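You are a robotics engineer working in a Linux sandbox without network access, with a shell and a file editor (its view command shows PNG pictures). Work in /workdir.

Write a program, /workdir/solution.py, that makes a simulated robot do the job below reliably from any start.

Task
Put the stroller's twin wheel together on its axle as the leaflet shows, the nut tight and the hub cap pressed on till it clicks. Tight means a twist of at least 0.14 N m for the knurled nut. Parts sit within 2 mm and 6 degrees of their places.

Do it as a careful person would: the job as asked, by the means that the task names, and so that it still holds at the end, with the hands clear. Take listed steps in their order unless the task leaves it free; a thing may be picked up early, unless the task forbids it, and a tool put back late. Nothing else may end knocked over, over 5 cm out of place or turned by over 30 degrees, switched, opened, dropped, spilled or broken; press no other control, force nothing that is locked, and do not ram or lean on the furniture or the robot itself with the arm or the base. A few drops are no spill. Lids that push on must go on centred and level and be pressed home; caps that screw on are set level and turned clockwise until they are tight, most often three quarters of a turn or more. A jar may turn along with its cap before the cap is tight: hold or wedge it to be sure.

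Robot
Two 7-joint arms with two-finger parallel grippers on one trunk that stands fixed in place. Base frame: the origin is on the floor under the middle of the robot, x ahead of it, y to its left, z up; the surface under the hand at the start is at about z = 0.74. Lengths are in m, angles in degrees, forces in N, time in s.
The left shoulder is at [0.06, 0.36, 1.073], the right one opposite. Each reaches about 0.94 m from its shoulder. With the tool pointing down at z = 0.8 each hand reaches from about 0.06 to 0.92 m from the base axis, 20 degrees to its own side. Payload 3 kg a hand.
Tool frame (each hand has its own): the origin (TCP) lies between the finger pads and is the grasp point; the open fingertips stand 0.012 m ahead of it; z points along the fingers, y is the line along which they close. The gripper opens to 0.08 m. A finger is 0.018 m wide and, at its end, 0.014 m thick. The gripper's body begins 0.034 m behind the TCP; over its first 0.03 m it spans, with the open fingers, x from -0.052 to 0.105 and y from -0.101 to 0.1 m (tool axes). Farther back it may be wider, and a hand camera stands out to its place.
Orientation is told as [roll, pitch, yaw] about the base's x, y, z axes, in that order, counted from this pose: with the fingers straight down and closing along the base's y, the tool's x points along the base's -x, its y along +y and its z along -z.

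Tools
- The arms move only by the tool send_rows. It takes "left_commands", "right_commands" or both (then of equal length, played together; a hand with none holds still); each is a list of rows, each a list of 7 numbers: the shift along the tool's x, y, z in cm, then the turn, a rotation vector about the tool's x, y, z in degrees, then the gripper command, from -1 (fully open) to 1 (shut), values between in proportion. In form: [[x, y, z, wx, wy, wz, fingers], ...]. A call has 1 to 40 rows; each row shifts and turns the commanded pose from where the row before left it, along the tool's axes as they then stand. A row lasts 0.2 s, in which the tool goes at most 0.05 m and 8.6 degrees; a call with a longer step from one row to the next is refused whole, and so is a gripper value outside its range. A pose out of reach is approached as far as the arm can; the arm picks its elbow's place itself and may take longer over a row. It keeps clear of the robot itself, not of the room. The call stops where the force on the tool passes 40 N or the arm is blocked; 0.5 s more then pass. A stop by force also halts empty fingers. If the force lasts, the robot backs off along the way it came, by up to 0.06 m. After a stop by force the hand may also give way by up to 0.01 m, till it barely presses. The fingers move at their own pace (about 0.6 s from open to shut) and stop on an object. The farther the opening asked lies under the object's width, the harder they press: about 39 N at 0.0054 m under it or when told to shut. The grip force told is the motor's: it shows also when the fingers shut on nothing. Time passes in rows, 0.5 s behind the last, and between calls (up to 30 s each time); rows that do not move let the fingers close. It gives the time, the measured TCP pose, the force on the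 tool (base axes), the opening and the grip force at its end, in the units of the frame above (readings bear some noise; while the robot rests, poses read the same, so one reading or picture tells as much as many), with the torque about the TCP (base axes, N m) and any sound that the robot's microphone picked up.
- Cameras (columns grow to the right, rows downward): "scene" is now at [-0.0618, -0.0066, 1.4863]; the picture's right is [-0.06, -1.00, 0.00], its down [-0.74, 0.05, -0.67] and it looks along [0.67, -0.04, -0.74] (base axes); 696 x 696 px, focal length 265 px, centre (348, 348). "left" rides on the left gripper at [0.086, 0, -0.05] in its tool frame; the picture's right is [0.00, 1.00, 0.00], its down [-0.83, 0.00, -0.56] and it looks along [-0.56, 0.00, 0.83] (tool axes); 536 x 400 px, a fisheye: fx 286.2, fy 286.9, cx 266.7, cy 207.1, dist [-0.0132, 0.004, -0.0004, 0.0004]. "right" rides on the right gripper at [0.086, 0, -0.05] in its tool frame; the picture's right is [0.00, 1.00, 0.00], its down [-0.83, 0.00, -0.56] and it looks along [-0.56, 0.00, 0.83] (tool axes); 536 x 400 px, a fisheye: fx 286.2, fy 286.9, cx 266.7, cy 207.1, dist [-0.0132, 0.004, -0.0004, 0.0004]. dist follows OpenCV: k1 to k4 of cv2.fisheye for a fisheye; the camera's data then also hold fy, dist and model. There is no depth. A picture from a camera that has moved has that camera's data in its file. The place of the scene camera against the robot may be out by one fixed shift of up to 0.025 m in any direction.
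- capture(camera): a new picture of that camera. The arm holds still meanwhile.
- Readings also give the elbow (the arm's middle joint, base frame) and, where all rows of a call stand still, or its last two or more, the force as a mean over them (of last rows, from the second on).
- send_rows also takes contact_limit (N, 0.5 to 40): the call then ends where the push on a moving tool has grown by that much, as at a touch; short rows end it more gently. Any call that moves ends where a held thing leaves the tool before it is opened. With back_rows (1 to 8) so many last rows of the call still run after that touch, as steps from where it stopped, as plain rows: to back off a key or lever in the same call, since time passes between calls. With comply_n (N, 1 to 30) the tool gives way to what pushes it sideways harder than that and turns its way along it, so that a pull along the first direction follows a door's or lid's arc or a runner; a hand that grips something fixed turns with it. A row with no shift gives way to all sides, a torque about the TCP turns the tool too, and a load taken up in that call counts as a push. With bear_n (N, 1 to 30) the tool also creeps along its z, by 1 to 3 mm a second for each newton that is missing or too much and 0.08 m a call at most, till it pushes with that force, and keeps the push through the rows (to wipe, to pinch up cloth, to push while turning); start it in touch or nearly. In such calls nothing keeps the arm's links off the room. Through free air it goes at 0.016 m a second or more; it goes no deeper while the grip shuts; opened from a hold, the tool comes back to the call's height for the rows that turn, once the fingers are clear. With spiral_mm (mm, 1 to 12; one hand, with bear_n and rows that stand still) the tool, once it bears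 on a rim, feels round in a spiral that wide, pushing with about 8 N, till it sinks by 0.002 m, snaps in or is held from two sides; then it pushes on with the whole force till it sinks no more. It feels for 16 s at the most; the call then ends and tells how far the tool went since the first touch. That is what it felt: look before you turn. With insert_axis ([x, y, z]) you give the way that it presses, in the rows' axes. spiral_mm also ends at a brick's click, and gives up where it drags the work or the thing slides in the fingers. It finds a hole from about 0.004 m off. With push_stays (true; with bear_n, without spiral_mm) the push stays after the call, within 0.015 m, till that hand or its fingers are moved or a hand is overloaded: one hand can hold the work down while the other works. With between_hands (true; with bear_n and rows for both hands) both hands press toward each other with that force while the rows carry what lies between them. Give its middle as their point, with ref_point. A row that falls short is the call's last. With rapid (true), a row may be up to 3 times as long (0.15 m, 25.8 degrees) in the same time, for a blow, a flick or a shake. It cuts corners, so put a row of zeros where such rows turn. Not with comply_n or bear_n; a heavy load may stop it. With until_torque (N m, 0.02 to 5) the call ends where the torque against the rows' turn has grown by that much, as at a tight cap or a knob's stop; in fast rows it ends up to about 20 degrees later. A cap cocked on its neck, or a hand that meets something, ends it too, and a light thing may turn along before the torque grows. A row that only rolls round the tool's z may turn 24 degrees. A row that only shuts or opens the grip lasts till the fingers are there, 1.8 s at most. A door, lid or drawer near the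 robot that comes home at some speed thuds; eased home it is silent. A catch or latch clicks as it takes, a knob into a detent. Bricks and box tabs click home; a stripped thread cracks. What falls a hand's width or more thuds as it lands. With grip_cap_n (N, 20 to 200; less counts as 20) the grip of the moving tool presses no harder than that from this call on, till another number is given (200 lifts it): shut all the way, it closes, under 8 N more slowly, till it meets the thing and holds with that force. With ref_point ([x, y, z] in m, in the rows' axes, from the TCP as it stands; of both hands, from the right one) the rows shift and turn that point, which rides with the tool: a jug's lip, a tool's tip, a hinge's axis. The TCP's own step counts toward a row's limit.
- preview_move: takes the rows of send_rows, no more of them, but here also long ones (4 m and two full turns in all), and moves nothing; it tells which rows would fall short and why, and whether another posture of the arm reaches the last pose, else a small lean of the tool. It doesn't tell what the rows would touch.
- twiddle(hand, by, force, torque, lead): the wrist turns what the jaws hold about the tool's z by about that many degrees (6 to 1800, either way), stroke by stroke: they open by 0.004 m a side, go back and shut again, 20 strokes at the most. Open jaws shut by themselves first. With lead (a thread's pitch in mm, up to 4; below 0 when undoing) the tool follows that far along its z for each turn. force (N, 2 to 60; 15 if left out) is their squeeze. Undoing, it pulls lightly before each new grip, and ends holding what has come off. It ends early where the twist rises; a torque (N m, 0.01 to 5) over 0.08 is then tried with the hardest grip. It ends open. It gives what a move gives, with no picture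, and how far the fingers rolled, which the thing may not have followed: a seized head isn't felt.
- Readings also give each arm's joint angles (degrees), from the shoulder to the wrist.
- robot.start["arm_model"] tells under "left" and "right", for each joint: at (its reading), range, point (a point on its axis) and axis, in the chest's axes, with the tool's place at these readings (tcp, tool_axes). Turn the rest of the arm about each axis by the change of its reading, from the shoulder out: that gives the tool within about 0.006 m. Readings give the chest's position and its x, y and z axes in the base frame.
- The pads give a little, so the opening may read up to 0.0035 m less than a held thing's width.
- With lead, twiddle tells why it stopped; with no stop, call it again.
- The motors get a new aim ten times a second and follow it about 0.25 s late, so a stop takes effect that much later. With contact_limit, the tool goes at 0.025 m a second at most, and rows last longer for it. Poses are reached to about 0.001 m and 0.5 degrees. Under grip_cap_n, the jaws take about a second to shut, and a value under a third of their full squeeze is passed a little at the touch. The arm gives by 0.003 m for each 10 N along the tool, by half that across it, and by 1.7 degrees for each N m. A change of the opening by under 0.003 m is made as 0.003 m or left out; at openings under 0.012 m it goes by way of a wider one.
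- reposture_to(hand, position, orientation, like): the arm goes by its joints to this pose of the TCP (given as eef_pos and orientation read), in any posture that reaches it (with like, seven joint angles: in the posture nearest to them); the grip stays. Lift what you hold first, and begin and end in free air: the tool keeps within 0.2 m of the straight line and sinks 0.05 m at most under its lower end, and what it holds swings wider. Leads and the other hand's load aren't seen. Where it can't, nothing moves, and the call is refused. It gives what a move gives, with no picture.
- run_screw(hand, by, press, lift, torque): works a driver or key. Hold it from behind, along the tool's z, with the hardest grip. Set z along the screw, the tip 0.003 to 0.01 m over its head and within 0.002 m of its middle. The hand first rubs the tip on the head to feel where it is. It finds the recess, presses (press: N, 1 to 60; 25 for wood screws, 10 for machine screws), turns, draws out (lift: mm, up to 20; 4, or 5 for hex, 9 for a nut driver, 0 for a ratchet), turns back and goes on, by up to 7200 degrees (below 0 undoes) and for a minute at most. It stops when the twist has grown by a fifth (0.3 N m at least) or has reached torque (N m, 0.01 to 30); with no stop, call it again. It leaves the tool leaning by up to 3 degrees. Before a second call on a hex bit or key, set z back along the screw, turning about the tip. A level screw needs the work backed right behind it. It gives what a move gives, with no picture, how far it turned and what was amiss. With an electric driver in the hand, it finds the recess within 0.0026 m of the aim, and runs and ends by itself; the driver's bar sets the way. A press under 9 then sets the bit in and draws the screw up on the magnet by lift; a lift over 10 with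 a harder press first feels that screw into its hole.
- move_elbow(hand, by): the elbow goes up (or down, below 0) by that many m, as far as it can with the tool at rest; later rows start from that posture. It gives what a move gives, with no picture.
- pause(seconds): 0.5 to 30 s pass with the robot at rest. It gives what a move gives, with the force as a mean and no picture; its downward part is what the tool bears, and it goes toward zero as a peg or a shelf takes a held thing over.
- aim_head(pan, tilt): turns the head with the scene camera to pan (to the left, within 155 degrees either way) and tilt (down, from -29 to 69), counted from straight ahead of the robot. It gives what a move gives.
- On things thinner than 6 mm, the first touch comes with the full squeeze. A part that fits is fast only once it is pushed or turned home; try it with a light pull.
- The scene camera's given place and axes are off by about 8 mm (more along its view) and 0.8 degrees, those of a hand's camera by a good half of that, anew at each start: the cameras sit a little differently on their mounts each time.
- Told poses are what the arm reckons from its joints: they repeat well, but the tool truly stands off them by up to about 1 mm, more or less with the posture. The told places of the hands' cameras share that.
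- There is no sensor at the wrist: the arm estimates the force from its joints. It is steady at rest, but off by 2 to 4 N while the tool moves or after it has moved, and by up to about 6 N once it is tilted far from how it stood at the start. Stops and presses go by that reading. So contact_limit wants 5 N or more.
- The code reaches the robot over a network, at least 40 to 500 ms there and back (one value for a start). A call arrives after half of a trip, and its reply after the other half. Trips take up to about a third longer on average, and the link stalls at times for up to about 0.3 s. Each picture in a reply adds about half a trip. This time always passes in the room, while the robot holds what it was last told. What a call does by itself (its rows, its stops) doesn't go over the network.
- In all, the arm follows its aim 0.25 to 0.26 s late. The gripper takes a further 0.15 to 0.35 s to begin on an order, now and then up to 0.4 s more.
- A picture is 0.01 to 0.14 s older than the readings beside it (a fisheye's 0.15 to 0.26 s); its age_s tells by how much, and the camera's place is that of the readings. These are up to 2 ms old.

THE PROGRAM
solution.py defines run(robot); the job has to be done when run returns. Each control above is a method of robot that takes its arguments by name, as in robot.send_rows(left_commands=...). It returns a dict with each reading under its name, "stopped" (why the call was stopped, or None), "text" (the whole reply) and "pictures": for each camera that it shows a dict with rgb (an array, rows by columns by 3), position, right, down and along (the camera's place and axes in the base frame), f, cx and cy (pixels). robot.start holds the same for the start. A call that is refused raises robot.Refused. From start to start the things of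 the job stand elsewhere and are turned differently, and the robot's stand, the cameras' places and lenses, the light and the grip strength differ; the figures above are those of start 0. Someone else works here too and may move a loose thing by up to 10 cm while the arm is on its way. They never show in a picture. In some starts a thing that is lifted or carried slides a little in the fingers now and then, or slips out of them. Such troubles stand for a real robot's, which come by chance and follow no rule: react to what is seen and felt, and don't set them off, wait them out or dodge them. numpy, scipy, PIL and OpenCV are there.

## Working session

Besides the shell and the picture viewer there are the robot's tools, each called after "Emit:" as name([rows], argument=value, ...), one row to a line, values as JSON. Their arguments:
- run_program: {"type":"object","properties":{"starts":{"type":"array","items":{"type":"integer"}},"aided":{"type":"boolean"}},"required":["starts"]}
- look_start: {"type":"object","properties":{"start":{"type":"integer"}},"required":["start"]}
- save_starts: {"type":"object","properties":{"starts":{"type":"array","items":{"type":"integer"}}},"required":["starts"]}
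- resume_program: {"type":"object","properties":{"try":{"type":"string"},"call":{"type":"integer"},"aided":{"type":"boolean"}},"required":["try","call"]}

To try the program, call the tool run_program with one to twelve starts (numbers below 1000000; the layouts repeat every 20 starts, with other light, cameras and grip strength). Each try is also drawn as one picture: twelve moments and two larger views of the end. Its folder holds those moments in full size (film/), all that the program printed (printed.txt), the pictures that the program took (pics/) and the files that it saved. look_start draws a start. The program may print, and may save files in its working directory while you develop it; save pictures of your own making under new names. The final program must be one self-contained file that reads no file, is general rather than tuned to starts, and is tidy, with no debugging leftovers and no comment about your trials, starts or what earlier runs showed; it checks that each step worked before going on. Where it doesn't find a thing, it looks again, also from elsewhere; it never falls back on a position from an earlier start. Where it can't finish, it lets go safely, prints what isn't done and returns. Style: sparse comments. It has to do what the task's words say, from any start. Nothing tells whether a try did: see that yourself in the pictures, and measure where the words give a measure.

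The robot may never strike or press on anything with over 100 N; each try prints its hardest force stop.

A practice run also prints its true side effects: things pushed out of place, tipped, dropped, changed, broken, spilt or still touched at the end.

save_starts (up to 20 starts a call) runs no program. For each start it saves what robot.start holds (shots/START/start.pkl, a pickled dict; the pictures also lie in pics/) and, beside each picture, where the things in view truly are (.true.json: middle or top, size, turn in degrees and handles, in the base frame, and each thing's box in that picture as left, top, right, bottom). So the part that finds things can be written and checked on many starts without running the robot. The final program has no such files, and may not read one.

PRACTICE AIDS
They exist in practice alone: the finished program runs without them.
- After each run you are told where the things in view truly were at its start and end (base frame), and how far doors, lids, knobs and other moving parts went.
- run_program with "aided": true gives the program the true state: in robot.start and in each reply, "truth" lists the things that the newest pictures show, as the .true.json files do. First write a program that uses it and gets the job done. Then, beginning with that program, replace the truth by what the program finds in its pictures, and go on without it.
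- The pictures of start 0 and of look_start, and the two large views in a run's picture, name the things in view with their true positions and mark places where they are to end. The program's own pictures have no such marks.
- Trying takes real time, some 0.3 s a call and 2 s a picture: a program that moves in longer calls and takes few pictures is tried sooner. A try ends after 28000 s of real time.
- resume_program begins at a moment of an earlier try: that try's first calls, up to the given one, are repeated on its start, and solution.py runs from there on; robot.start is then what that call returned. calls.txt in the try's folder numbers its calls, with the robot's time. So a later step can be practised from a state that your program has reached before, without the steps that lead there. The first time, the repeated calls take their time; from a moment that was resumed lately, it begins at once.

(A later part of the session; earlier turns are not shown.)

```bash
cd /workdir; cat src/40_arm.py; cat dev/tip_tail.py; cat dev/build.py; cat dev/offline.py
```

```text
# ---------------------------------------------------------------- the arms

OPEN = 0.08
TRAVEL = 0.92
WRIST_REACH = 0.708
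ACROSS = 0.18
TWIST = 150
TOUCH = 7


def tool_pose(p, yaw=0.0, pitch=0.0, roll=0.0):
    R = Rotation.from_euler("xyz", [roll, pitch, yaw], degrees=True).as_matrix()
    return Pose(np.array(p, float), R @ TOOL_DOWN)


def box_points(x, y, z):
    return np.stack(np.meshgrid(x, y, z), -1).reshape(-1, 3) * MM


def finger_points(inner, opening):
    """The space that the fingers take between two openings."""
    near, far = inner / 2 / MM, opening / 2 / MM
    tips = box_points([-9, -4.5, 0, 4.5, 9], np.linspace(near, far + 14, 8), [12])
    shanks = np.r_[box_points([-9, 0, 9], [far + 18], [-2]), box_points([-10, 0, 10], [far + 22, far + 30], [-16])]
    return np.r_[tips, shanks, tips * [1, -1, 1], shanks * [1, -1, 1]]


def body_points():
    palm = box_points(np.linspace(-56, 105, 12), np.linspace(-101, 101, 15), [-34])
    flanks = np.r_[box_points([-56, 112], np.linspace(-101, 101, 15), [-64, -95]),
                   box_points(np.linspace(-56, 105, 12), [-101, 101], [-64, -95])]
    phi = np.radians(np.arange(0, 360, 10))
    wrist = [np.c_[r * np.cos(phi), r * np.sin(phi), np.full(36, z)] * MM
             for r, z in ((60, -120), (60, -140), (110, -160), (130, -180), (140, -210), (140, -250))]
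    return np.concatenate([palm, flanks, *wrist])


BODY = body_points()


class Arm:
    def __init__(self, robot, hand, readings):
        self.robot, self.hand, self.readings = robot, hand, readings
        self.shoulder = SHOULDER[hand]
        self.aim = self.pose
        self.opening = OPEN
        self.mount_fix, self.cast = np.zeros(6), None
        self.thing, self.hold, self.span = None, None, 0.0
        self.heard = ""
        self.home = tool_pose([0.5, 0.38 * SIDE[hand], 0.98], -90 * SIDE[hand])

    def read(self, name):
        return self.readings[f"{self.hand}_{name}"]

    @property
    def pose(self):
        roll, pitch, yaw = self.read("orientation")
        return tool_pose(self.read("eef_pos"), yaw, pitch, roll)

    @property
    def width(self):
        return self.read("grip_width")

    @property
    def carried(self):
        """The held thing, where it is now."""
        return Thing(self.thing.kind, self.pose @ self.hold)

    def middle_yaw(self, p):
        """The yaw at which the wrist is in the middle of its range."""
        return np.degrees(np.arctan2(p[1] - self.shoulder[1], p[0] - self.shoulder[0])) - 45 * SIDE[self.hand]

    def angles(self, pose):
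        roll, pitch, yaw = Rotation.from_matrix(pose.R @ TOOL_DOWN).as_euler("xyz", degrees=True)
        middle = self.middle_yaw(pose.p - 0.2 * pose.axis)
        return np.array([middle + (yaw - middle + 180) % 360 - 180, pitch, roll])

    def stretch(self, pose):
        """The distance from the shoulder to the wrist that a pose calls for."""
        to_wrist = pose.p - 0.207 * pose.axis - self.shoulder
        along = to_wrist @ pose.axis
        return np.hypot(along, np.sqrt(to_wrist @ to_wrist - along ** 2) - 0.088)

    def twist(self, pose):
        return self.angles(pose)[0] - self.middle_yaw(pose.p - 0.2 * pose.axis)

    def strain(self, pose):
        """How awkward a low pose is. A wrist far out to the side, or in line with the forearm, swings the elbow out."""
        wrist = (pose.p - 0.2 * pose.axis - self.shoulder) * [1, 1, 0]
        bend = 115 * (np.linalg.norm(wrist) - 0.345) - np.degrees(np.arcsin(pose.axis @ unit(wrist)))
        return 0.3 * max(0, 15 - bend) + 20 * max(0, wrist[1] * SIDE[self.hand] + 0.04)

    def reaches(self, pose):
        return (self.stretch(pose) <= WRIST_REACH and abs(self.twist(pose)) <= TWIST + 1
                and pose.p[1] * SIDE[self.hand] > -ACROSS)

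    def path(self, start, goal, step=0.04, turn_step=8.0):
        a, b = self.angles(start), self.angles(goal)
        n = max(1, int(np.ceil(max(np.linalg.norm(goal.p - start.p) / step, np.linalg.norm(b - a) * 1.05 / turn_step))))
        return [tool_pose(start.p + (goal.p - start.p) * k / n, *(a + (b - a) * k / n)) for k in range(1, n + 1)]

    def call(self, control, **arguments):
        """Runs one of the robot's controls. Returns why it stopped early, if it did."""
        try:
            reply = control(**arguments)
        except self.robot.Refused as refusal:
            self.aim = self.pose
            raise Refusal(f"the robot refused a move ({refusal})") from refusal
        self.readings.update(reply)
        self.heard += reply.get("heard") or ""
        if reply["stopped"]:
            self.aim = self.pose
        if self.thing and not self.holds():
            thing, self.thing = self.thing, None
            thing.lose((self.pose @ self.hold).p)
            raise Setback(f"the {thing.kind.name} slipped out of the fingers")
        return reply["stopped"]

    def send(self, steps, **options):
        """Plays steps, each a shift and a turn in the tool's axes."""
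        fingers = float(np.clip(1 - 2 * self.opening / OPEN, -1, 1))
        rows = [[*map(float, 100 * s[:3]), *map(float, np.degrees(s[3:])), fingers] for s in np.array(steps)]
        for first in range(0, len(rows), 40):
            stopped = self.call(self.robot.send_rows, **{f"{self.hand}_commands": rows[first:first + 40]}, **options)
            if "out of reach" in self.readings["text"]:
                self.aim = self.pose
                raise Setback(f"the {self.hand} hand could not reach its aim")
            if stopped:
                return stopped
        return None

    def lift_elbow(self):
        self.call(self.robot.move_elbow, hand=self.hand, by=0.1)

    def straighten(self):
        """In free air, brings an elbow that has drifted sideways back over the line to the wrist."""
        joints = np.array(self.read("joint angles"))
        if abs(joints[2]) > 15:
            wrist = self.aim.p - 0.2 * self.aim.axis - self.shoulder
            upright = np.array([-SIDE[self.hand] * np.degrees(np.arctan2(wrist[1], wrist[0])), 0])
            joints[[0, 2]] = upright + 0.3 * (upright - joints[[0, 2]])
            with suppress(Refusal):
                self.call(self.robot.reposture_to, hand=self.hand, position=self.aim.p.tolist(),
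                          orientation=self.angles(self.aim)[::-1].tolist(), like=joints.tolist())
            note("   posture", np.round(self.read("joint angles")), np.round((self.pose.p - self.aim.p) / MM, 1))

    def move(self, goal, step=0.04, rest=0, **options):
        poses = [self.aim, *self.path(self.aim, goal, step)]
        steps = [(a.inverse() @ b).step_from(Pose(np.zeros(3))) for a, b in zip(poses, poses[1:])]
        self.aim = goal
        return self.send(steps + [np.zeros(6)] * rest, **options)

    def rest(self, rows=1, **options):
        return self.send(np.zeros((rows, 6)), **options)

    def settle(self):
        """In free air, trims the commands until the tool stands at its aim."""
        for gain in (0.8, 0.5, 0.4, 0.3, 0.3):
            error = (self.pose.inverse() @ self.aim).step_from(Pose(np.zeros(3)))
            off, askew = np.linalg.norm(error[:3] * [1, 1, 0.4]), np.degrees(np.linalg.norm(error[3:]))
            if off > 0.012 or askew > 5:
                self.aim = self.pose
                raise Setback(f"the {self.hand} hand fell short of its aim")
            if off < 0.35 * MM and askew < 0.7:
                return
            self.send([gain * error * np.repeat([1, askew > 0.4], 3), np.zeros(6)])

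    def rise(self, z, step=0.02):
        if z > self.aim.p[2]:
            self.move(self.aim.shifted((z - self.aim.p[2]) * UP), step)

    def lower(self, goal, step=4 * MM, force=TOUCH):
        """Goes to the goal, feeling its way. Tells whether it met something."""
        return bool(self.move(goal, step, contact_limit=force))

    def bear(self, steps, force, **options):
        self.send(steps, bear_n=force, **options)
        self.aim = self.pose

    def feel_round(self, width):
        """Bears down and feels for a hole in a spiral of that many mm."""
        self.bear(np.zeros((2, 6)), 7, spiral_mm=width, insert_axis=(-UP @ self.aim.R).tolist())

    def jaws(self, opening):
        self.opening = min(opening, OPEN)
        self.rest(2)

    def holds(self):
        return abs(self.width - self.span) < 4 * MM

    def clasp(self, thing):
        """Shuts the jaws on a thing that stands between them. They centre it and square it up."""
        kind, opening = thing.kind, self.opening
        hold, self.span = self.pose.inverse() @ thing.pose, thing.width(self.pose)
        self.jaws(0)
        if not self.holds():
            width = self.width
            self.jaws(opening)
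            raise Setback(f"the fingers closed to {width / MM:.0f} mm on the {kind.name}")
        middle = Thing(kind, hold).middle * [1, 0, 1]
        R = hold.R if thing.upward(self.pose) @ hold.axis > 0 else hold.R * [1, -1, -1]
        axis = unit(R[:, 2] * ([1, 0, 1] if self.span == kind.width else [0, 1, 0]))
        self.thing, self.hold = thing, Pose(middle + kind.height / 2 * axis, turn(swing(R[:, 2], axis)) @ R)

    def unclasp(self):
        if self.thing:
            self.thing.pose, self.thing.inverted = self.carried.pose, False
            self.thing = None
        self.jaws(self.span + 11 * MM)

    def withdraw(self):
        self.rest(2)
        self.rise(min(self.aim.p[2] + 0.03, TRAVEL), 6 * MM)
        self.rise(TRAVEL)

    def let_go(self):
        """Opens and draws back. The cap can cling to a pad, so the fingers first slide down its wall."""
        wipe = self.thing and self.thing.kind is CAP and angle(self.aim.axis, -UP) < 25
        self.unclasp()
        if wipe:
            self.lower(self.aim.shifted(-7 * MM * UP), 0.8 * MM, 8)
        self.withdraw()

    def look(self):
        self.rest(2)
        picture = self.robot.capture(camera=self.hand)["pictures"][self.hand]
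        return View(picture, self.pose, self.width, self.mount_fix, self.cast)


def _br(arm):
    arm.look()
    return [t for t in _S['now'] if t['name'] == 'leg bracket'][0]
def _tip(self):
    arm = self.arms[1]; arm.cast = np.array([0.02, 0.02, 4.65])
    t = _br(arm); print(t)
    c = np.array(t['centre']); bar = yaw_turn(t['yaw'])[:, 0]; d = np.cross(UP, bar); d *= np.sign(d[0])
    for turned in (0, 60, -50):
        self.views_of(c, turned, arm)
    yaw = np.degrees(np.arctan2(d[1], d[0])) - 90
    for k in range(2):
        foot = c - 19 * MM * UP + 16 * MM * d
        def at(a):
            a = np.radians(a); back, up = 32 * MM, 32 * MM
            tip = foot + (-back * np.cos(a) + up * np.sin(a)) * d + (back * np.sin(a) + up * np.cos(a)) * UP
            return tool_pose(tip + 40 * MM * d + 12 * MM * UP, yaw)
        self.travel(arm, at(0).shifted(-6 * MM * d)); arm.lower(at(0).shifted(-6 * MM * d)); arm.settle()
        for a in range(0, 61, 10):
            arm.move(at(a), 2 * MM); t = _br(arm); print(a, np.round((t['centre'] - c) / MM), t['tilt'], t['yaw'], arm.read('wrist_force'), end=' | ')
        arm.withdraw(); t = _br(arm); print('end', t['centre'], t['tilt'])
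        if t['tilt'] < 20 or t['tilt'] > 160: break
        c = np.array(t['centre'])
Job.work = _tip
Job.park = lambda *a: None
import glob,sys,re
src='\n\n'.join(open(f).read() for f in sorted(glob.glob('/workdir/src/[0-9]*.py')))
if len(sys.argv)>1 and sys.argv[1]=='final':
    src=re.sub(r'def note\(\*words\):\n    pass\n\n\n','',src)
    src=re.sub(r'(?m)^ *note\(.*\n','',src)
    src=src.replace('except TROUBLES as trouble:\n            self.recover()','except TROUBLES:\n            self.recover()')
else:
    src+=open('/workdir/dev/debug_tail.py').read()
    for extra in sys.argv[1:]: src+=open('/workdir/dev/'+extra+'_tail.py').read()
compile(src,'solution.py','exec')
open('/workdir/solution.py','w').write(src)
print(len(src.splitlines()),'lines')
import sys; sys.path.insert(0,'/workdir/dev')
from data import *
C=load_src(); MM=1e-3; np.set_printoptions(suppress=True,precision=3,linewidth=200)
def captures(run):
    log=pickle.load(open(f'/workdir/runs/{run}/tap.pkl','rb'))
    out=[]
    for n,(name,k,r) in enumerate(log):
        if name=='capture':
            h=k['camera']; pr=log[n-1][2]
            ro,pi,ya=pr[h+'_orientation']; pic=r['pictures'][h]; pic['truth']=r.get('truth')
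            out.append((h,pic,C.tool_pose(pr[h+'_eef_pos'],ya,pi,ro),pr[h+'_grip_width']))
    return log,out
class Fake:
    pass
def stock(run):
    log,caps=captures(run); rb=Fake(); rb.start=log[0][2]
    job=C.Job(rb); job.k=0
    def view(i):
        h,pic,tool,w=caps[i]; arm=[a for a in job.arms if a.hand==h][0]
        return C.View(pic,tool,w,arm.mount_fix,arm.cast)
    def vf(arm,place,yaw):
        job.k+=1; assert caps[job.k-1][0]==arm.hand; return view(job.k-1)
    job.view_from=vf; job.view=view; job.caps=caps
    job.take_stock(*C.SURVEYS[0])
    return job
def show(t): return '%s %s tilt %.0f q%.2f'%(t.kind.name,t.middle,t.pose.tilt,t.score)
```

```bash
cd /workdir; ls runs | tail -8; ls runs/039*; cat runs/039*/printed.txt | tail -20; cat dev/debug_tail.py; cat dev/crop.py; cat dev/t_far.py
```

```text
035_start715
035_start716
035_start718
035_start719
036_start706
037_start706
038_start706
039_start713
calls.txt
film
film.png
log.txt
pics
printed.txt
solution.py
tap.pkl
{'name': 'leg bracket', 'centre': [0.73, 0.058, 0.769], 'size': [0.181, 0.038, 0.032], 'yaw': -123.0, 'tilt': 90, 'foot_top_z': [0.747, 0.791]}
0 [0. 0. 0.] 90 -123.0 [-1.0, 3.5, 0.6] | 10 [ 3. -2.  2.] 83 -122.0 [-1.0, 3.7, 1.2] | 20 [ 7. -4.  4.] 72 -122.0 [0.3, 4.3, 1.0] | 30 [10. -6.  5.] 63 -122.0 [-0.4, 4.4, 0.5] | 40 [14. -9.  5.] 51 -121.0 [-1.5, 3.3, -0.2] | 50 [ 31. -19.  -3.] 0 -121.0 [0.5, 2.6, 0.1] | 60 [ 31. -19.  -3.] 0 -121.0 [-0.7, 2.1, 0.3] | end [0.761, 0.039, 0.766] 0
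The twin wheel is assembled, with the nut tight and the cap clicked on.
cpu 0 s; flags:  spirals 0


# ======== practice logging (not part of the final program)
import pickle as _pickle, traceback as _tb, time as _time
_S = dict(log=[], truth={}, t=0.0, n=0, lines=[])
_NAMES = {'twin wheel': 'axle wheel', 'axle wheel': 'axle wheel', 'loose wheel': 'loose wheel', 'brake ring': 'brake ring', 'washer': 'nylon washer', 'bearing': 'ball bearing',
          'spacer sleeve': 'spacer sleeve', 'leg bracket': 'leg bracket', 'knurled nut': 'knurled nut', 'hub cap': 'hub cap'}
def Held(arm, kind, hold):
    return Thing(kind, arm.pose @ hold)
def _show(x):
    if not isinstance(x, Thing):
        return str(x)
    c = x.middle if not x.kind.handle else x.pose.place(31 * MM * UP)
    s = '[%s %.3f,%.3f,%.4f t%.0f q%.2f' % (x.kind.name.split()[-1][:5], *c, x.pose.tilt, x.score)
    ts = [t for t in _S.get('now', []) if t['name'] == _NAMES[x.kind.name]]
    if ts:
        t = min(ts, key=lambda t: np.linalg.norm(t['centre'] - c))
        s += ' err %.1f,%.1f,%.1f T%d' % (*((c - t['centre']) / MM), t['tilt'])
        if x.kind is NUT: s += ' axleyaw %s' % [t['yaw'] for t in _S['now'] if t['name'] == 'axle wheel']
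    return s + ']'
def note(*w):
    np.set_printoptions(suppress=True, linewidth=200, precision=2)
    _S['lines'].append('%4.0f #%d p%d ' % (_S['t'], _S['n'], _S.get('pics', 0) - 1) + ' '.join(map(_show, w)))
class _Tap:
    def __init__(s, robot):
        s._r = robot; s.start = robot.start; s.Refused = robot.Refused
        _S['log'].append(('start', {}, robot.start))
    def __getattr__(s, name):
        f = getattr(s._r, name)
        def call(**k):
            r = f(**k); _S['n'] += 1
            _S['t'] = r.get('time_s', _S['t'])
            if name == 'capture':
                _S['pics'] = _S.get('pics', 0) + 1
                if 'truth' in r: _S['now'] = [t for t in r['truth'] if 'size' in t]
            _S['log'].append((name, k, r))
            odd = [key for key in r if 'leant' in key or 'slip' in key or ('reach' in key and name == 'send_rows')]
            st = r.get('stopped')
            if odd or (st and 'as much as was asked' not in st and 'until_torque' not in k and 'spiral_mm' not in k): note('!!', (st or '')[:170], odd)
            if r.get('heard'): note('HEARD', r['heard'])
            return r
        return call
_run = run
def run(robot):
    t0 = _time.process_time()
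    try:
        _run(_Tap(robot))
    except Exception:
        note('CRASH', _tb.format_exc()[-900:]); print(_tb.format_exc()[-600:])
    finally:
        open('log.txt', 'w').write('\n'.join(_S['lines']) + '\n')
        _pickle.dump(_S['log'], open('tap.pkl', 'wb'))
        print('cpu %.0f s; flags:' % (_time.process_time() - t0), ' | '.join(l[5:90].replace("SETBACK the","") for l in _S["lines"] if "left the tool" not in l and any(k in l for k in ("SETBACK", "!!", "COAX", "NOT ENT")))[:_S.get("flagw", 400)], 'spirals', sum('SPIRAL' in l for l in _S['lines']))
import sys,glob,cv2,numpy as np
from data import sheet,label
ims=[]
for a in sys.argv[3:]:
    run,p,*box=a.split(':')
    f=sorted(glob.glob(f'/workdir/runs/{run}/pics/*.png')); f=[x for x in f if not x.split('/')[-1].startswith('000_')]
    import pickle
    log=pickle.load(open(f'/workdir/runs/{run}/tap.pkl','rb')) if not ims or run!=last else log; last=run
    pics=[list(r['pictures'].values())[0]['rgb'] for n,k,r in log if n=='capture']
    im=np.ascontiguousarray(pics[int(p)][:,:,::-1])
    if box:
        x,y,h=map(int,box); im=im[max(y-h,0):y+h,max(x-h,0):x+h]
    s=int(sys.argv[2]); im=cv2.resize(im,(s*im.shape[1]//im.shape[0],s),interpolation=cv2.INTER_CUBIC)
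    ims.append(label(im,a[4:]))
W=max(i.shape[1] for i in ims); ims=[cv2.copyMakeBorder(i,0,0,0,W-i.shape[1],0) for i in ims]
sheet(ims,int(sys.argv[1]),'/tmp/a.png')
from offline import *
import sys
job=stock(sys.argv[1]); b=job.bench; print('back',b.back,'centre',b.centre)
for kind,xs,ys,yaws in ((C.BRACKET,(0.84,0.865,0.89),np.arange(-0.08,0.2,0.04),(90,-90,110,-70)),(C.WHEEL,(0.83,0.86),np.arange(-0.3,-0.1,0.04),(0,)),(C.SPACER,(0.86,0.885,0.905),np.arange(0.06,0.36,0.04),(0,)),(C.RING,(0.76,0.82),np.arange(-0.1,0.2,0.04),(0,))):
    print(kind.name,'y',np.round(ys,2))
    for yaw in yaws:
        for x in xs:
            row=[]
            for y in ys:
                t=C.Thing(kind,C.Pose(np.r_[x,y,C.BOARD+kind.height],C.yaw_turn(yaw))); b.things=[b.axle,t]
                g=C.plan_grip(b,job.arms_near(t.pose.p),t)
                row.append('   ----  ' if not g else '%s%4.0f,%3.0f'%('F' if g.firm else ' ',*g.arm.angles(g.tool)[1:]))
            print(yaw,x,' '.join(row),flush=True)
```

```bash
cd /workdir/dev; export OMP_NUM_THREADS=1; python3 crop.py 3 400 039_start713:0 039_start713:1 039_start713:2 039_start713:3 039_start713:5 039_start713:6; cat data.py
```

```text
import pickle,glob,numpy as np,cv2,sys
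def load_src(*extra):
    ns={'__name__':'core'}
    import types
    m=types.ModuleType('core'); sys.modules['core']=m
    src=''.join(open(f).read()+'\n\n' for f in sorted(glob.glob('/workdir/src/[0-9]*.py')))
    open('/workdir/dev/_core.py','w').write(src)
    exec(compile(src,'/workdir/dev/_core.py','exec'),m.__dict__)
    return m
def sets():
    for f in sorted(glob.glob('/workdir/runs/013_*/data.pkl')):
        yield int(f.split('start')[1].split('/')[0]),pickle.load(open(f,'rb'))
def overlay(C,edges,pose,view,half=60,size=360,reach=1.5):
    t=C.Trace(edges,pose,view).measure(reach)
    c=t.uv.mean(0) if len(t.uv) else view.project(pose.p); k=size/(2*half)
    M=np.array([[k,0,size/2-k*c[0]],[0,k,size/2-k*c[1]]])
    im=cv2.warpAffine(view.picture['rgb'][:,:,::-1].copy(),M,(size,size),flags=cv2.INTER_CUBIC)
    g=min(2.5,200/max(np.percentile(im,99),1)); im=(im*max(g,1.0)).clip(0,255).astype(np.uint8)
    w=t.weights(pose,1.5) if len(t.uv) else []
    for uv,ww in zip(t.uv,w):
        p=M@np.r_[uv,1]; cv2.circle(im,(int(p[0]*16),int(p[1]*16)),16,(0,255,0) if ww>0.4 else (255,0,255),-1,cv2.LINE_AA,4)
    return im
def sheet(ims,cols,out='/workdir/dev/a.png'):
    ims=list(ims)
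    while len(ims)%cols: ims.append(ims[0]*0)
    cv2.imwrite(out,np.vstack([np.hstack(ims[i:i+cols]) for i in range(0,len(ims),cols)]))
def label(im,s):
    cv2.putText(im,s,(3,14),0,0.45,(0,255,255),1); return im

NAMES={'washer':'nylon washer','bearing':'ball bearing'}
def records(C,what,pattern='runs/*/rec.pkl'):
    kinds={k.name:k for k in vars(C).values() if isinstance(k,C.Kind)}
    for f in sorted(glob.glob('/workdir/'+pattern)):
        for r in pickle.load(open(f,'rb')):
            if r['what']!=what: continue
            r['kind']=kinds[r['kind']]
            vs=[]
            for d in r['views']:
                v=C.View(d['picture'],C.Pose(*d['tool']),d['opening'],np.zeros(6),d['cast']); v.camera=C.Pose(*d['camera']); vs.append(v)
            r['views']=vs
            for k in ('hold','out'):
                if k in r: r[k]=C.Pose(*r[k])
            yield r
def truth_near(view,kind,p):
    ts=[t for t in view.picture['truth'] or [] if t['name']==NAMES.get(kind.name,kind.name) and 'size' in t]
    return min(ts,key=lambda t:np.linalg.norm(t['centre']-p)) if ts else None
```

View /tmp/a.png

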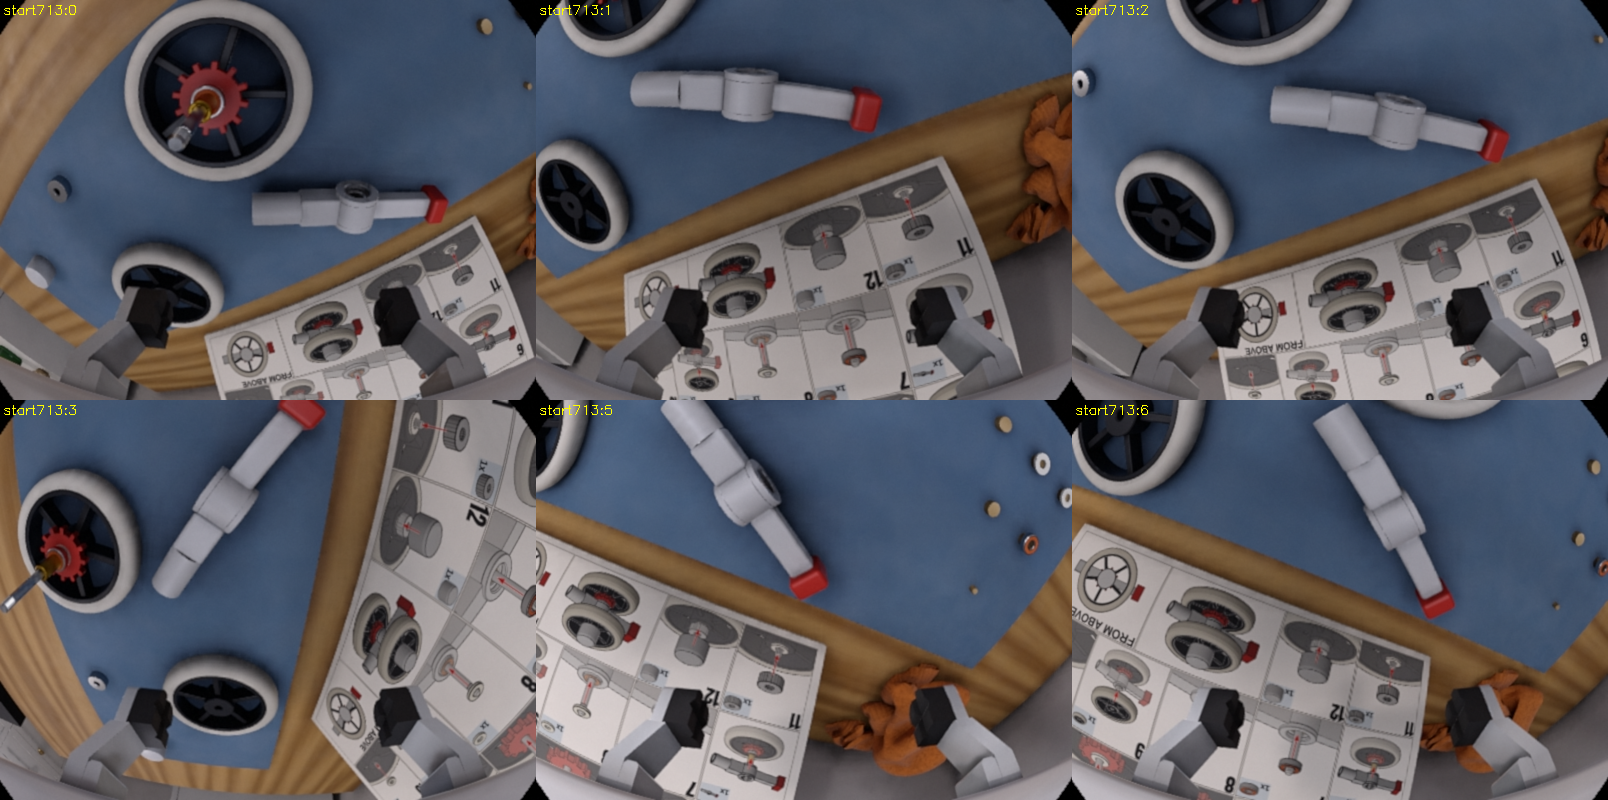

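```bash
cd /workdir/dev; cat recover_tail.py; cat nut_tail.py; cat tumble_tail.py; cat twists.py; cat ed.py; sed -n 325,372p ../runs/035_start713/calls.txt | cut -c1-200
```

```text
def _truth(kind, near):
    ts = [t for t in _S.get('now', []) if t['name'] == _NAMES[kind.name]]
    return min(ts, key=lambda t: apart(np.array(t['centre']), near)) if ts else None
def _tumble(self, part, rng):
    arm = self.pick_up(part).arm
    spot = self.bench.free_spots(part, arm.hand, 0)[0]
    if part.kind is BRACKET:
        yaw = arm.middle_yaw(spot) + rng.uniform(-20, 20); x = arm.hold.R[:, 0]
        pose = tool_pose(np.r_[spot[:2], 0.93], yaw, *(rng.uniform(45, 60) * np.abs(x[[1, 0]])))
    else:
        pose = tool_pose(np.r_[spot[:2], 0.93], -90 * SIDE[arm.hand] + rng.uniform(-20, 20), rng.uniform(60, 80))
    pose = pose.shifted([0, max(0, 0.1 - pose.p[1] * SIDE[arm.hand]) * SIDE[arm.hand] * 0, 0])
    self.travel(arm, pose)
    low = max(self.bench.lift_needed(self.bench.without(part).heights(0.01), arm.aim.place(BODY)) + 0.015, 0.83 - arm.aim.p[2])
    arm.lower(arm.aim.shifted(low * UP), 5 * MM, 10)
    arm.unclasp(); arm.rest(8); arm.withdraw()
    part.lose(spot); note('TUMBLED', part.kind.name)
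def _fetch(self, part):
    arm = self.fetch(part); arm.look()
    t = _truth(part.kind, arm.carried.middle); note('FETCHED', arm.carried)
    print('->', t and int(t['tilt']), end='; ')
    self.lay_down(arm)
def _collect(self):
    for arm in self.arms:
        arm.move(tool_pose([min(arm.aim.p[0], 0.46), arm.aim.p[1], 0.98]))
    self.take_stock(*SURVEYS[0]); self.stand_axle()
    rng = np.random.default_rng(int(abs(self.arms[0].mount_fix[0]) * 1e9))
    for kind, n in ((CAP, 2), (NUT, 2), (BEARING, 3), (SPACER, 1)):
        part = [t for t in self.bench.things if t.kind is kind][0]
        for _ in range(n):
            if self.attempt(_tumble, self, part, rng):
                self.views_of(part.pose.p); t = _truth(kind, part.pose.p)
                note('SAMPLE', kind.name, t); print(kind.name.split()[-1], t and int(t['tilt']), end=' ')
                if not t or 20 < t['tilt'] < (181 if kind is CAP else 160):
                    if not any(self.attempt(_fetch, self, part) for _ in range(3)): print('FAILED', end='; '); break
                else: print(end='; ')
Job.work = _collect


def _nuts(arm):
    arm.robot.capture(camera=arm.hand)
    return [t['yaw'] for n in ('knurled nut', 'axle wheel') for t in _S['now'] if t['name'] == n]
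def _say(arm, tag):
    print(tag, 'yaw', arm.read('orientation')[2], 'z', arm.read('eef_pos')[2], 'Fz', arm.read('wrist_force')[2], 'Mz', arm.read('moment')[2], 'j7', arm.read('joint angles')[6], 'stop' * bool(arm.readings.get('stopped')), arm.readings.get('heard') or '', *_nuts(arm))
def _nut(self):
    arm = min(self.arms, key=lambda a: a.width); arm.opening = 0.038; arm.span = NUT.width
    nut = Thing(NUT, Pose(np.r_[arm.pose.p[:2], 0.869]))
    def regrip():
        grip = nut.pose.p + (FINGERTIP - NUT.depth) * UP
        arm.rise(grip[2]); arm.move(tool_pose(grip, arm.middle_yaw(grip) + TWIST - 10)); arm.lift_elbow(); arm.rest(); arm.settle(); arm.clasp(nut)
    regrip(); self.wind(arm, 272, 8); _say(arm, 'a'); arm.unclasp(); regrip(); self.wind(arm, 176, 8); _say(arm, 'b'); arm.unclasp(); regrip()
    for k in range(22):
        self.wind(arm, 10, 2.5); _say(arm, k)
        if arm.read('moment')[2] > 1.0: break
    arm.unclasp(); _say(arm, 'open')
Job.work = _nut
Job.park = lambda *a: None


def _truth(kind, near):
    ts = [t for t in _S.get('now', []) if t['name'] == _NAMES[kind.name]]
    return min(ts, key=lambda t: apart(np.array(t['centre']), near)) if ts else None
def _tumble(self, part, rng):
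    arm = self.pick_up(part).arm
    spot = self.bench.free_spots(part, arm.hand, 0)[0]
    if part.kind is BRACKET:
        yaw = arm.middle_yaw(spot) + rng.uniform(-20, 20); x = arm.hold.R[:, 0]
        pose = tool_pose(np.r_[spot[:2], 0.93], yaw, *(rng.uniform(45, 60) * np.abs(x[[1, 0]])))
    else:
        pose = tool_pose(np.r_[spot[:2], 0.93], -90 * SIDE[arm.hand] + rng.uniform(-20, 20), rng.uniform(60, 80))
    pose = pose.shifted([0, max(0, 0.1 - pose.p[1] * SIDE[arm.hand]) * SIDE[arm.hand] * 0, 0])
    self.travel(arm, pose)
    low = max(self.bench.lift_needed(self.bench.without(part).heights(0.01), arm.aim.place(BODY)) + 0.015, 0.83 - arm.aim.p[2])
    arm.lower(arm.aim.shifted(low * UP), 5 * MM, 10)
    arm.unclasp(); arm.rest(8); arm.withdraw()
    part.lose(spot); note('TUMBLED', part.kind.name)
def _collect(self):
    for arm in self.arms:
        arm.move(tool_pose([min(arm.aim.p[0], 0.46), arm.aim.p[1], 0.98]))
    self.take_stock(*SURVEYS[0])
    rng = np.random.default_rng(int(abs(self.arms[0].mount_fix[0]) * 1e9))
    for part in [t for k in (CAP, NUT, BEARING, BRACKET, SPACER) for t in self.bench.things if t.kind is k]:
        if self.attempt(_tumble, self, part, rng):
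            place = part.pose.p
            with suppress(Setback):
                self.views_of(place); t = _truth(part.kind, place)
                if t:
                    place = np.array(t['centre']); self.views_of(place); self.views_of(place, 60)
                    t = _truth(part.kind, place) or t
                    note('SAMPLE', part.kind.name.split()[-1], np.round(t['centre'], 3), 'tilt', t['tilt'])
                    part.pose, part.lost = Pose(place + part.kind.height / 2 * UP, yaw_turn(t['yaw'])), False
                    print(part.kind.name.split()[-1], int(t['tilt']), end='; ')
Job.work = _collect
import glob,re,sys
for f in sorted(glob.glob('/workdir/runs/0*/log.txt')):
    run=f.split('/')[-2]
    if int(run[:3])<int(sys.argv[1]) or int(run[:3])==36: continue
    out=[];w=None;part='';rise=[]
    for l in open(f):
        if ' == ' in l: part=l.split()[-1]
        m=re.search(r'wind (\d+) left (-?\d+)',l)
        if m and int(m.group(1))>6: w=int(m.group(1))+20-int(m.group(2))
        m=re.search(r'twist (\S+) spring (\S+)',l)
        if m and float(m.group(1))>0.06: out.append('%d:%s/%s'%(w,m.group(1),m.group(2)))
        elif m: out.append('.')
        m=re.search(r'on axle (\S+)',l)
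        if m and part=='nut': rise.append(m.group(1))
    if out: print(run[:3]+run[9:],''.join(o if o=='.' else ' '+o+' ' for o in out),'rise',*rise)
def sub(f,a,b):
    f='/workdir/'+f; s=open(f).read(); assert s.count(a)==1,(f,a,s.count(a)); open(f,'w').write(s.replace(a,b))
def span(f,a,b,new):
    f='/workdir/'+f; s=open(f).read(); assert s.count(a)==1,(f,a,s.count(a)); i=s.index(a); j=s.index(b,i+1) if b else len(s); open(f,'w').write(s[:i]+new+s[j:])
325 432.4 s send_rows
326 433.3 s send_rows
327 433.4 s capture
328 434.5 s send_rows
329 435.5 s send_rows
330 435.5 s capture
331 437.9 s send_rows
332 439.4 s send_rows
333 444.8 s send_rows
334 445.7 s send_rows
335 445.8 s capture
336 447.0 s send_rows
337 447.9 s send_rows
338 448.9 s send_rows
339 449.8 s send_rows
340 450.8 s send_rows
341 451.7 s send_rows
342 455.3 s send_rows
343 456.0 s send_rows
344 457.9 s send_rows
345 459.4 s send_rows
346 460.5 s send_rows
347 462.2 s send_rows
348 463.2 s send_rows
349 464.9 s send_rows
350 465.9 s send_rows
351 467.8 s send_rows
352 469.6 s send_rows
353 470.5 s send_rows
354 470.6 s capture
355 471.8 s send_rows
356 472.7 s send_rows
357 472.8 s capture
358 474.7 s send_rows
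359 475.7 s send_rows
360 475.7 s capture
361 476.7 s send_rows
362 477.7 s send_rows
363 477.7 s capture
364 479.8 s send_rows
365 481.1 s send_rows
366 482.1 s send_rows
367 482.1 s capture
368 483.7 s send_rows
369 484.6 s send_rows
370 484.7 s capture
371 487.1 s send_rows
372 488.4 s reposture_to
```

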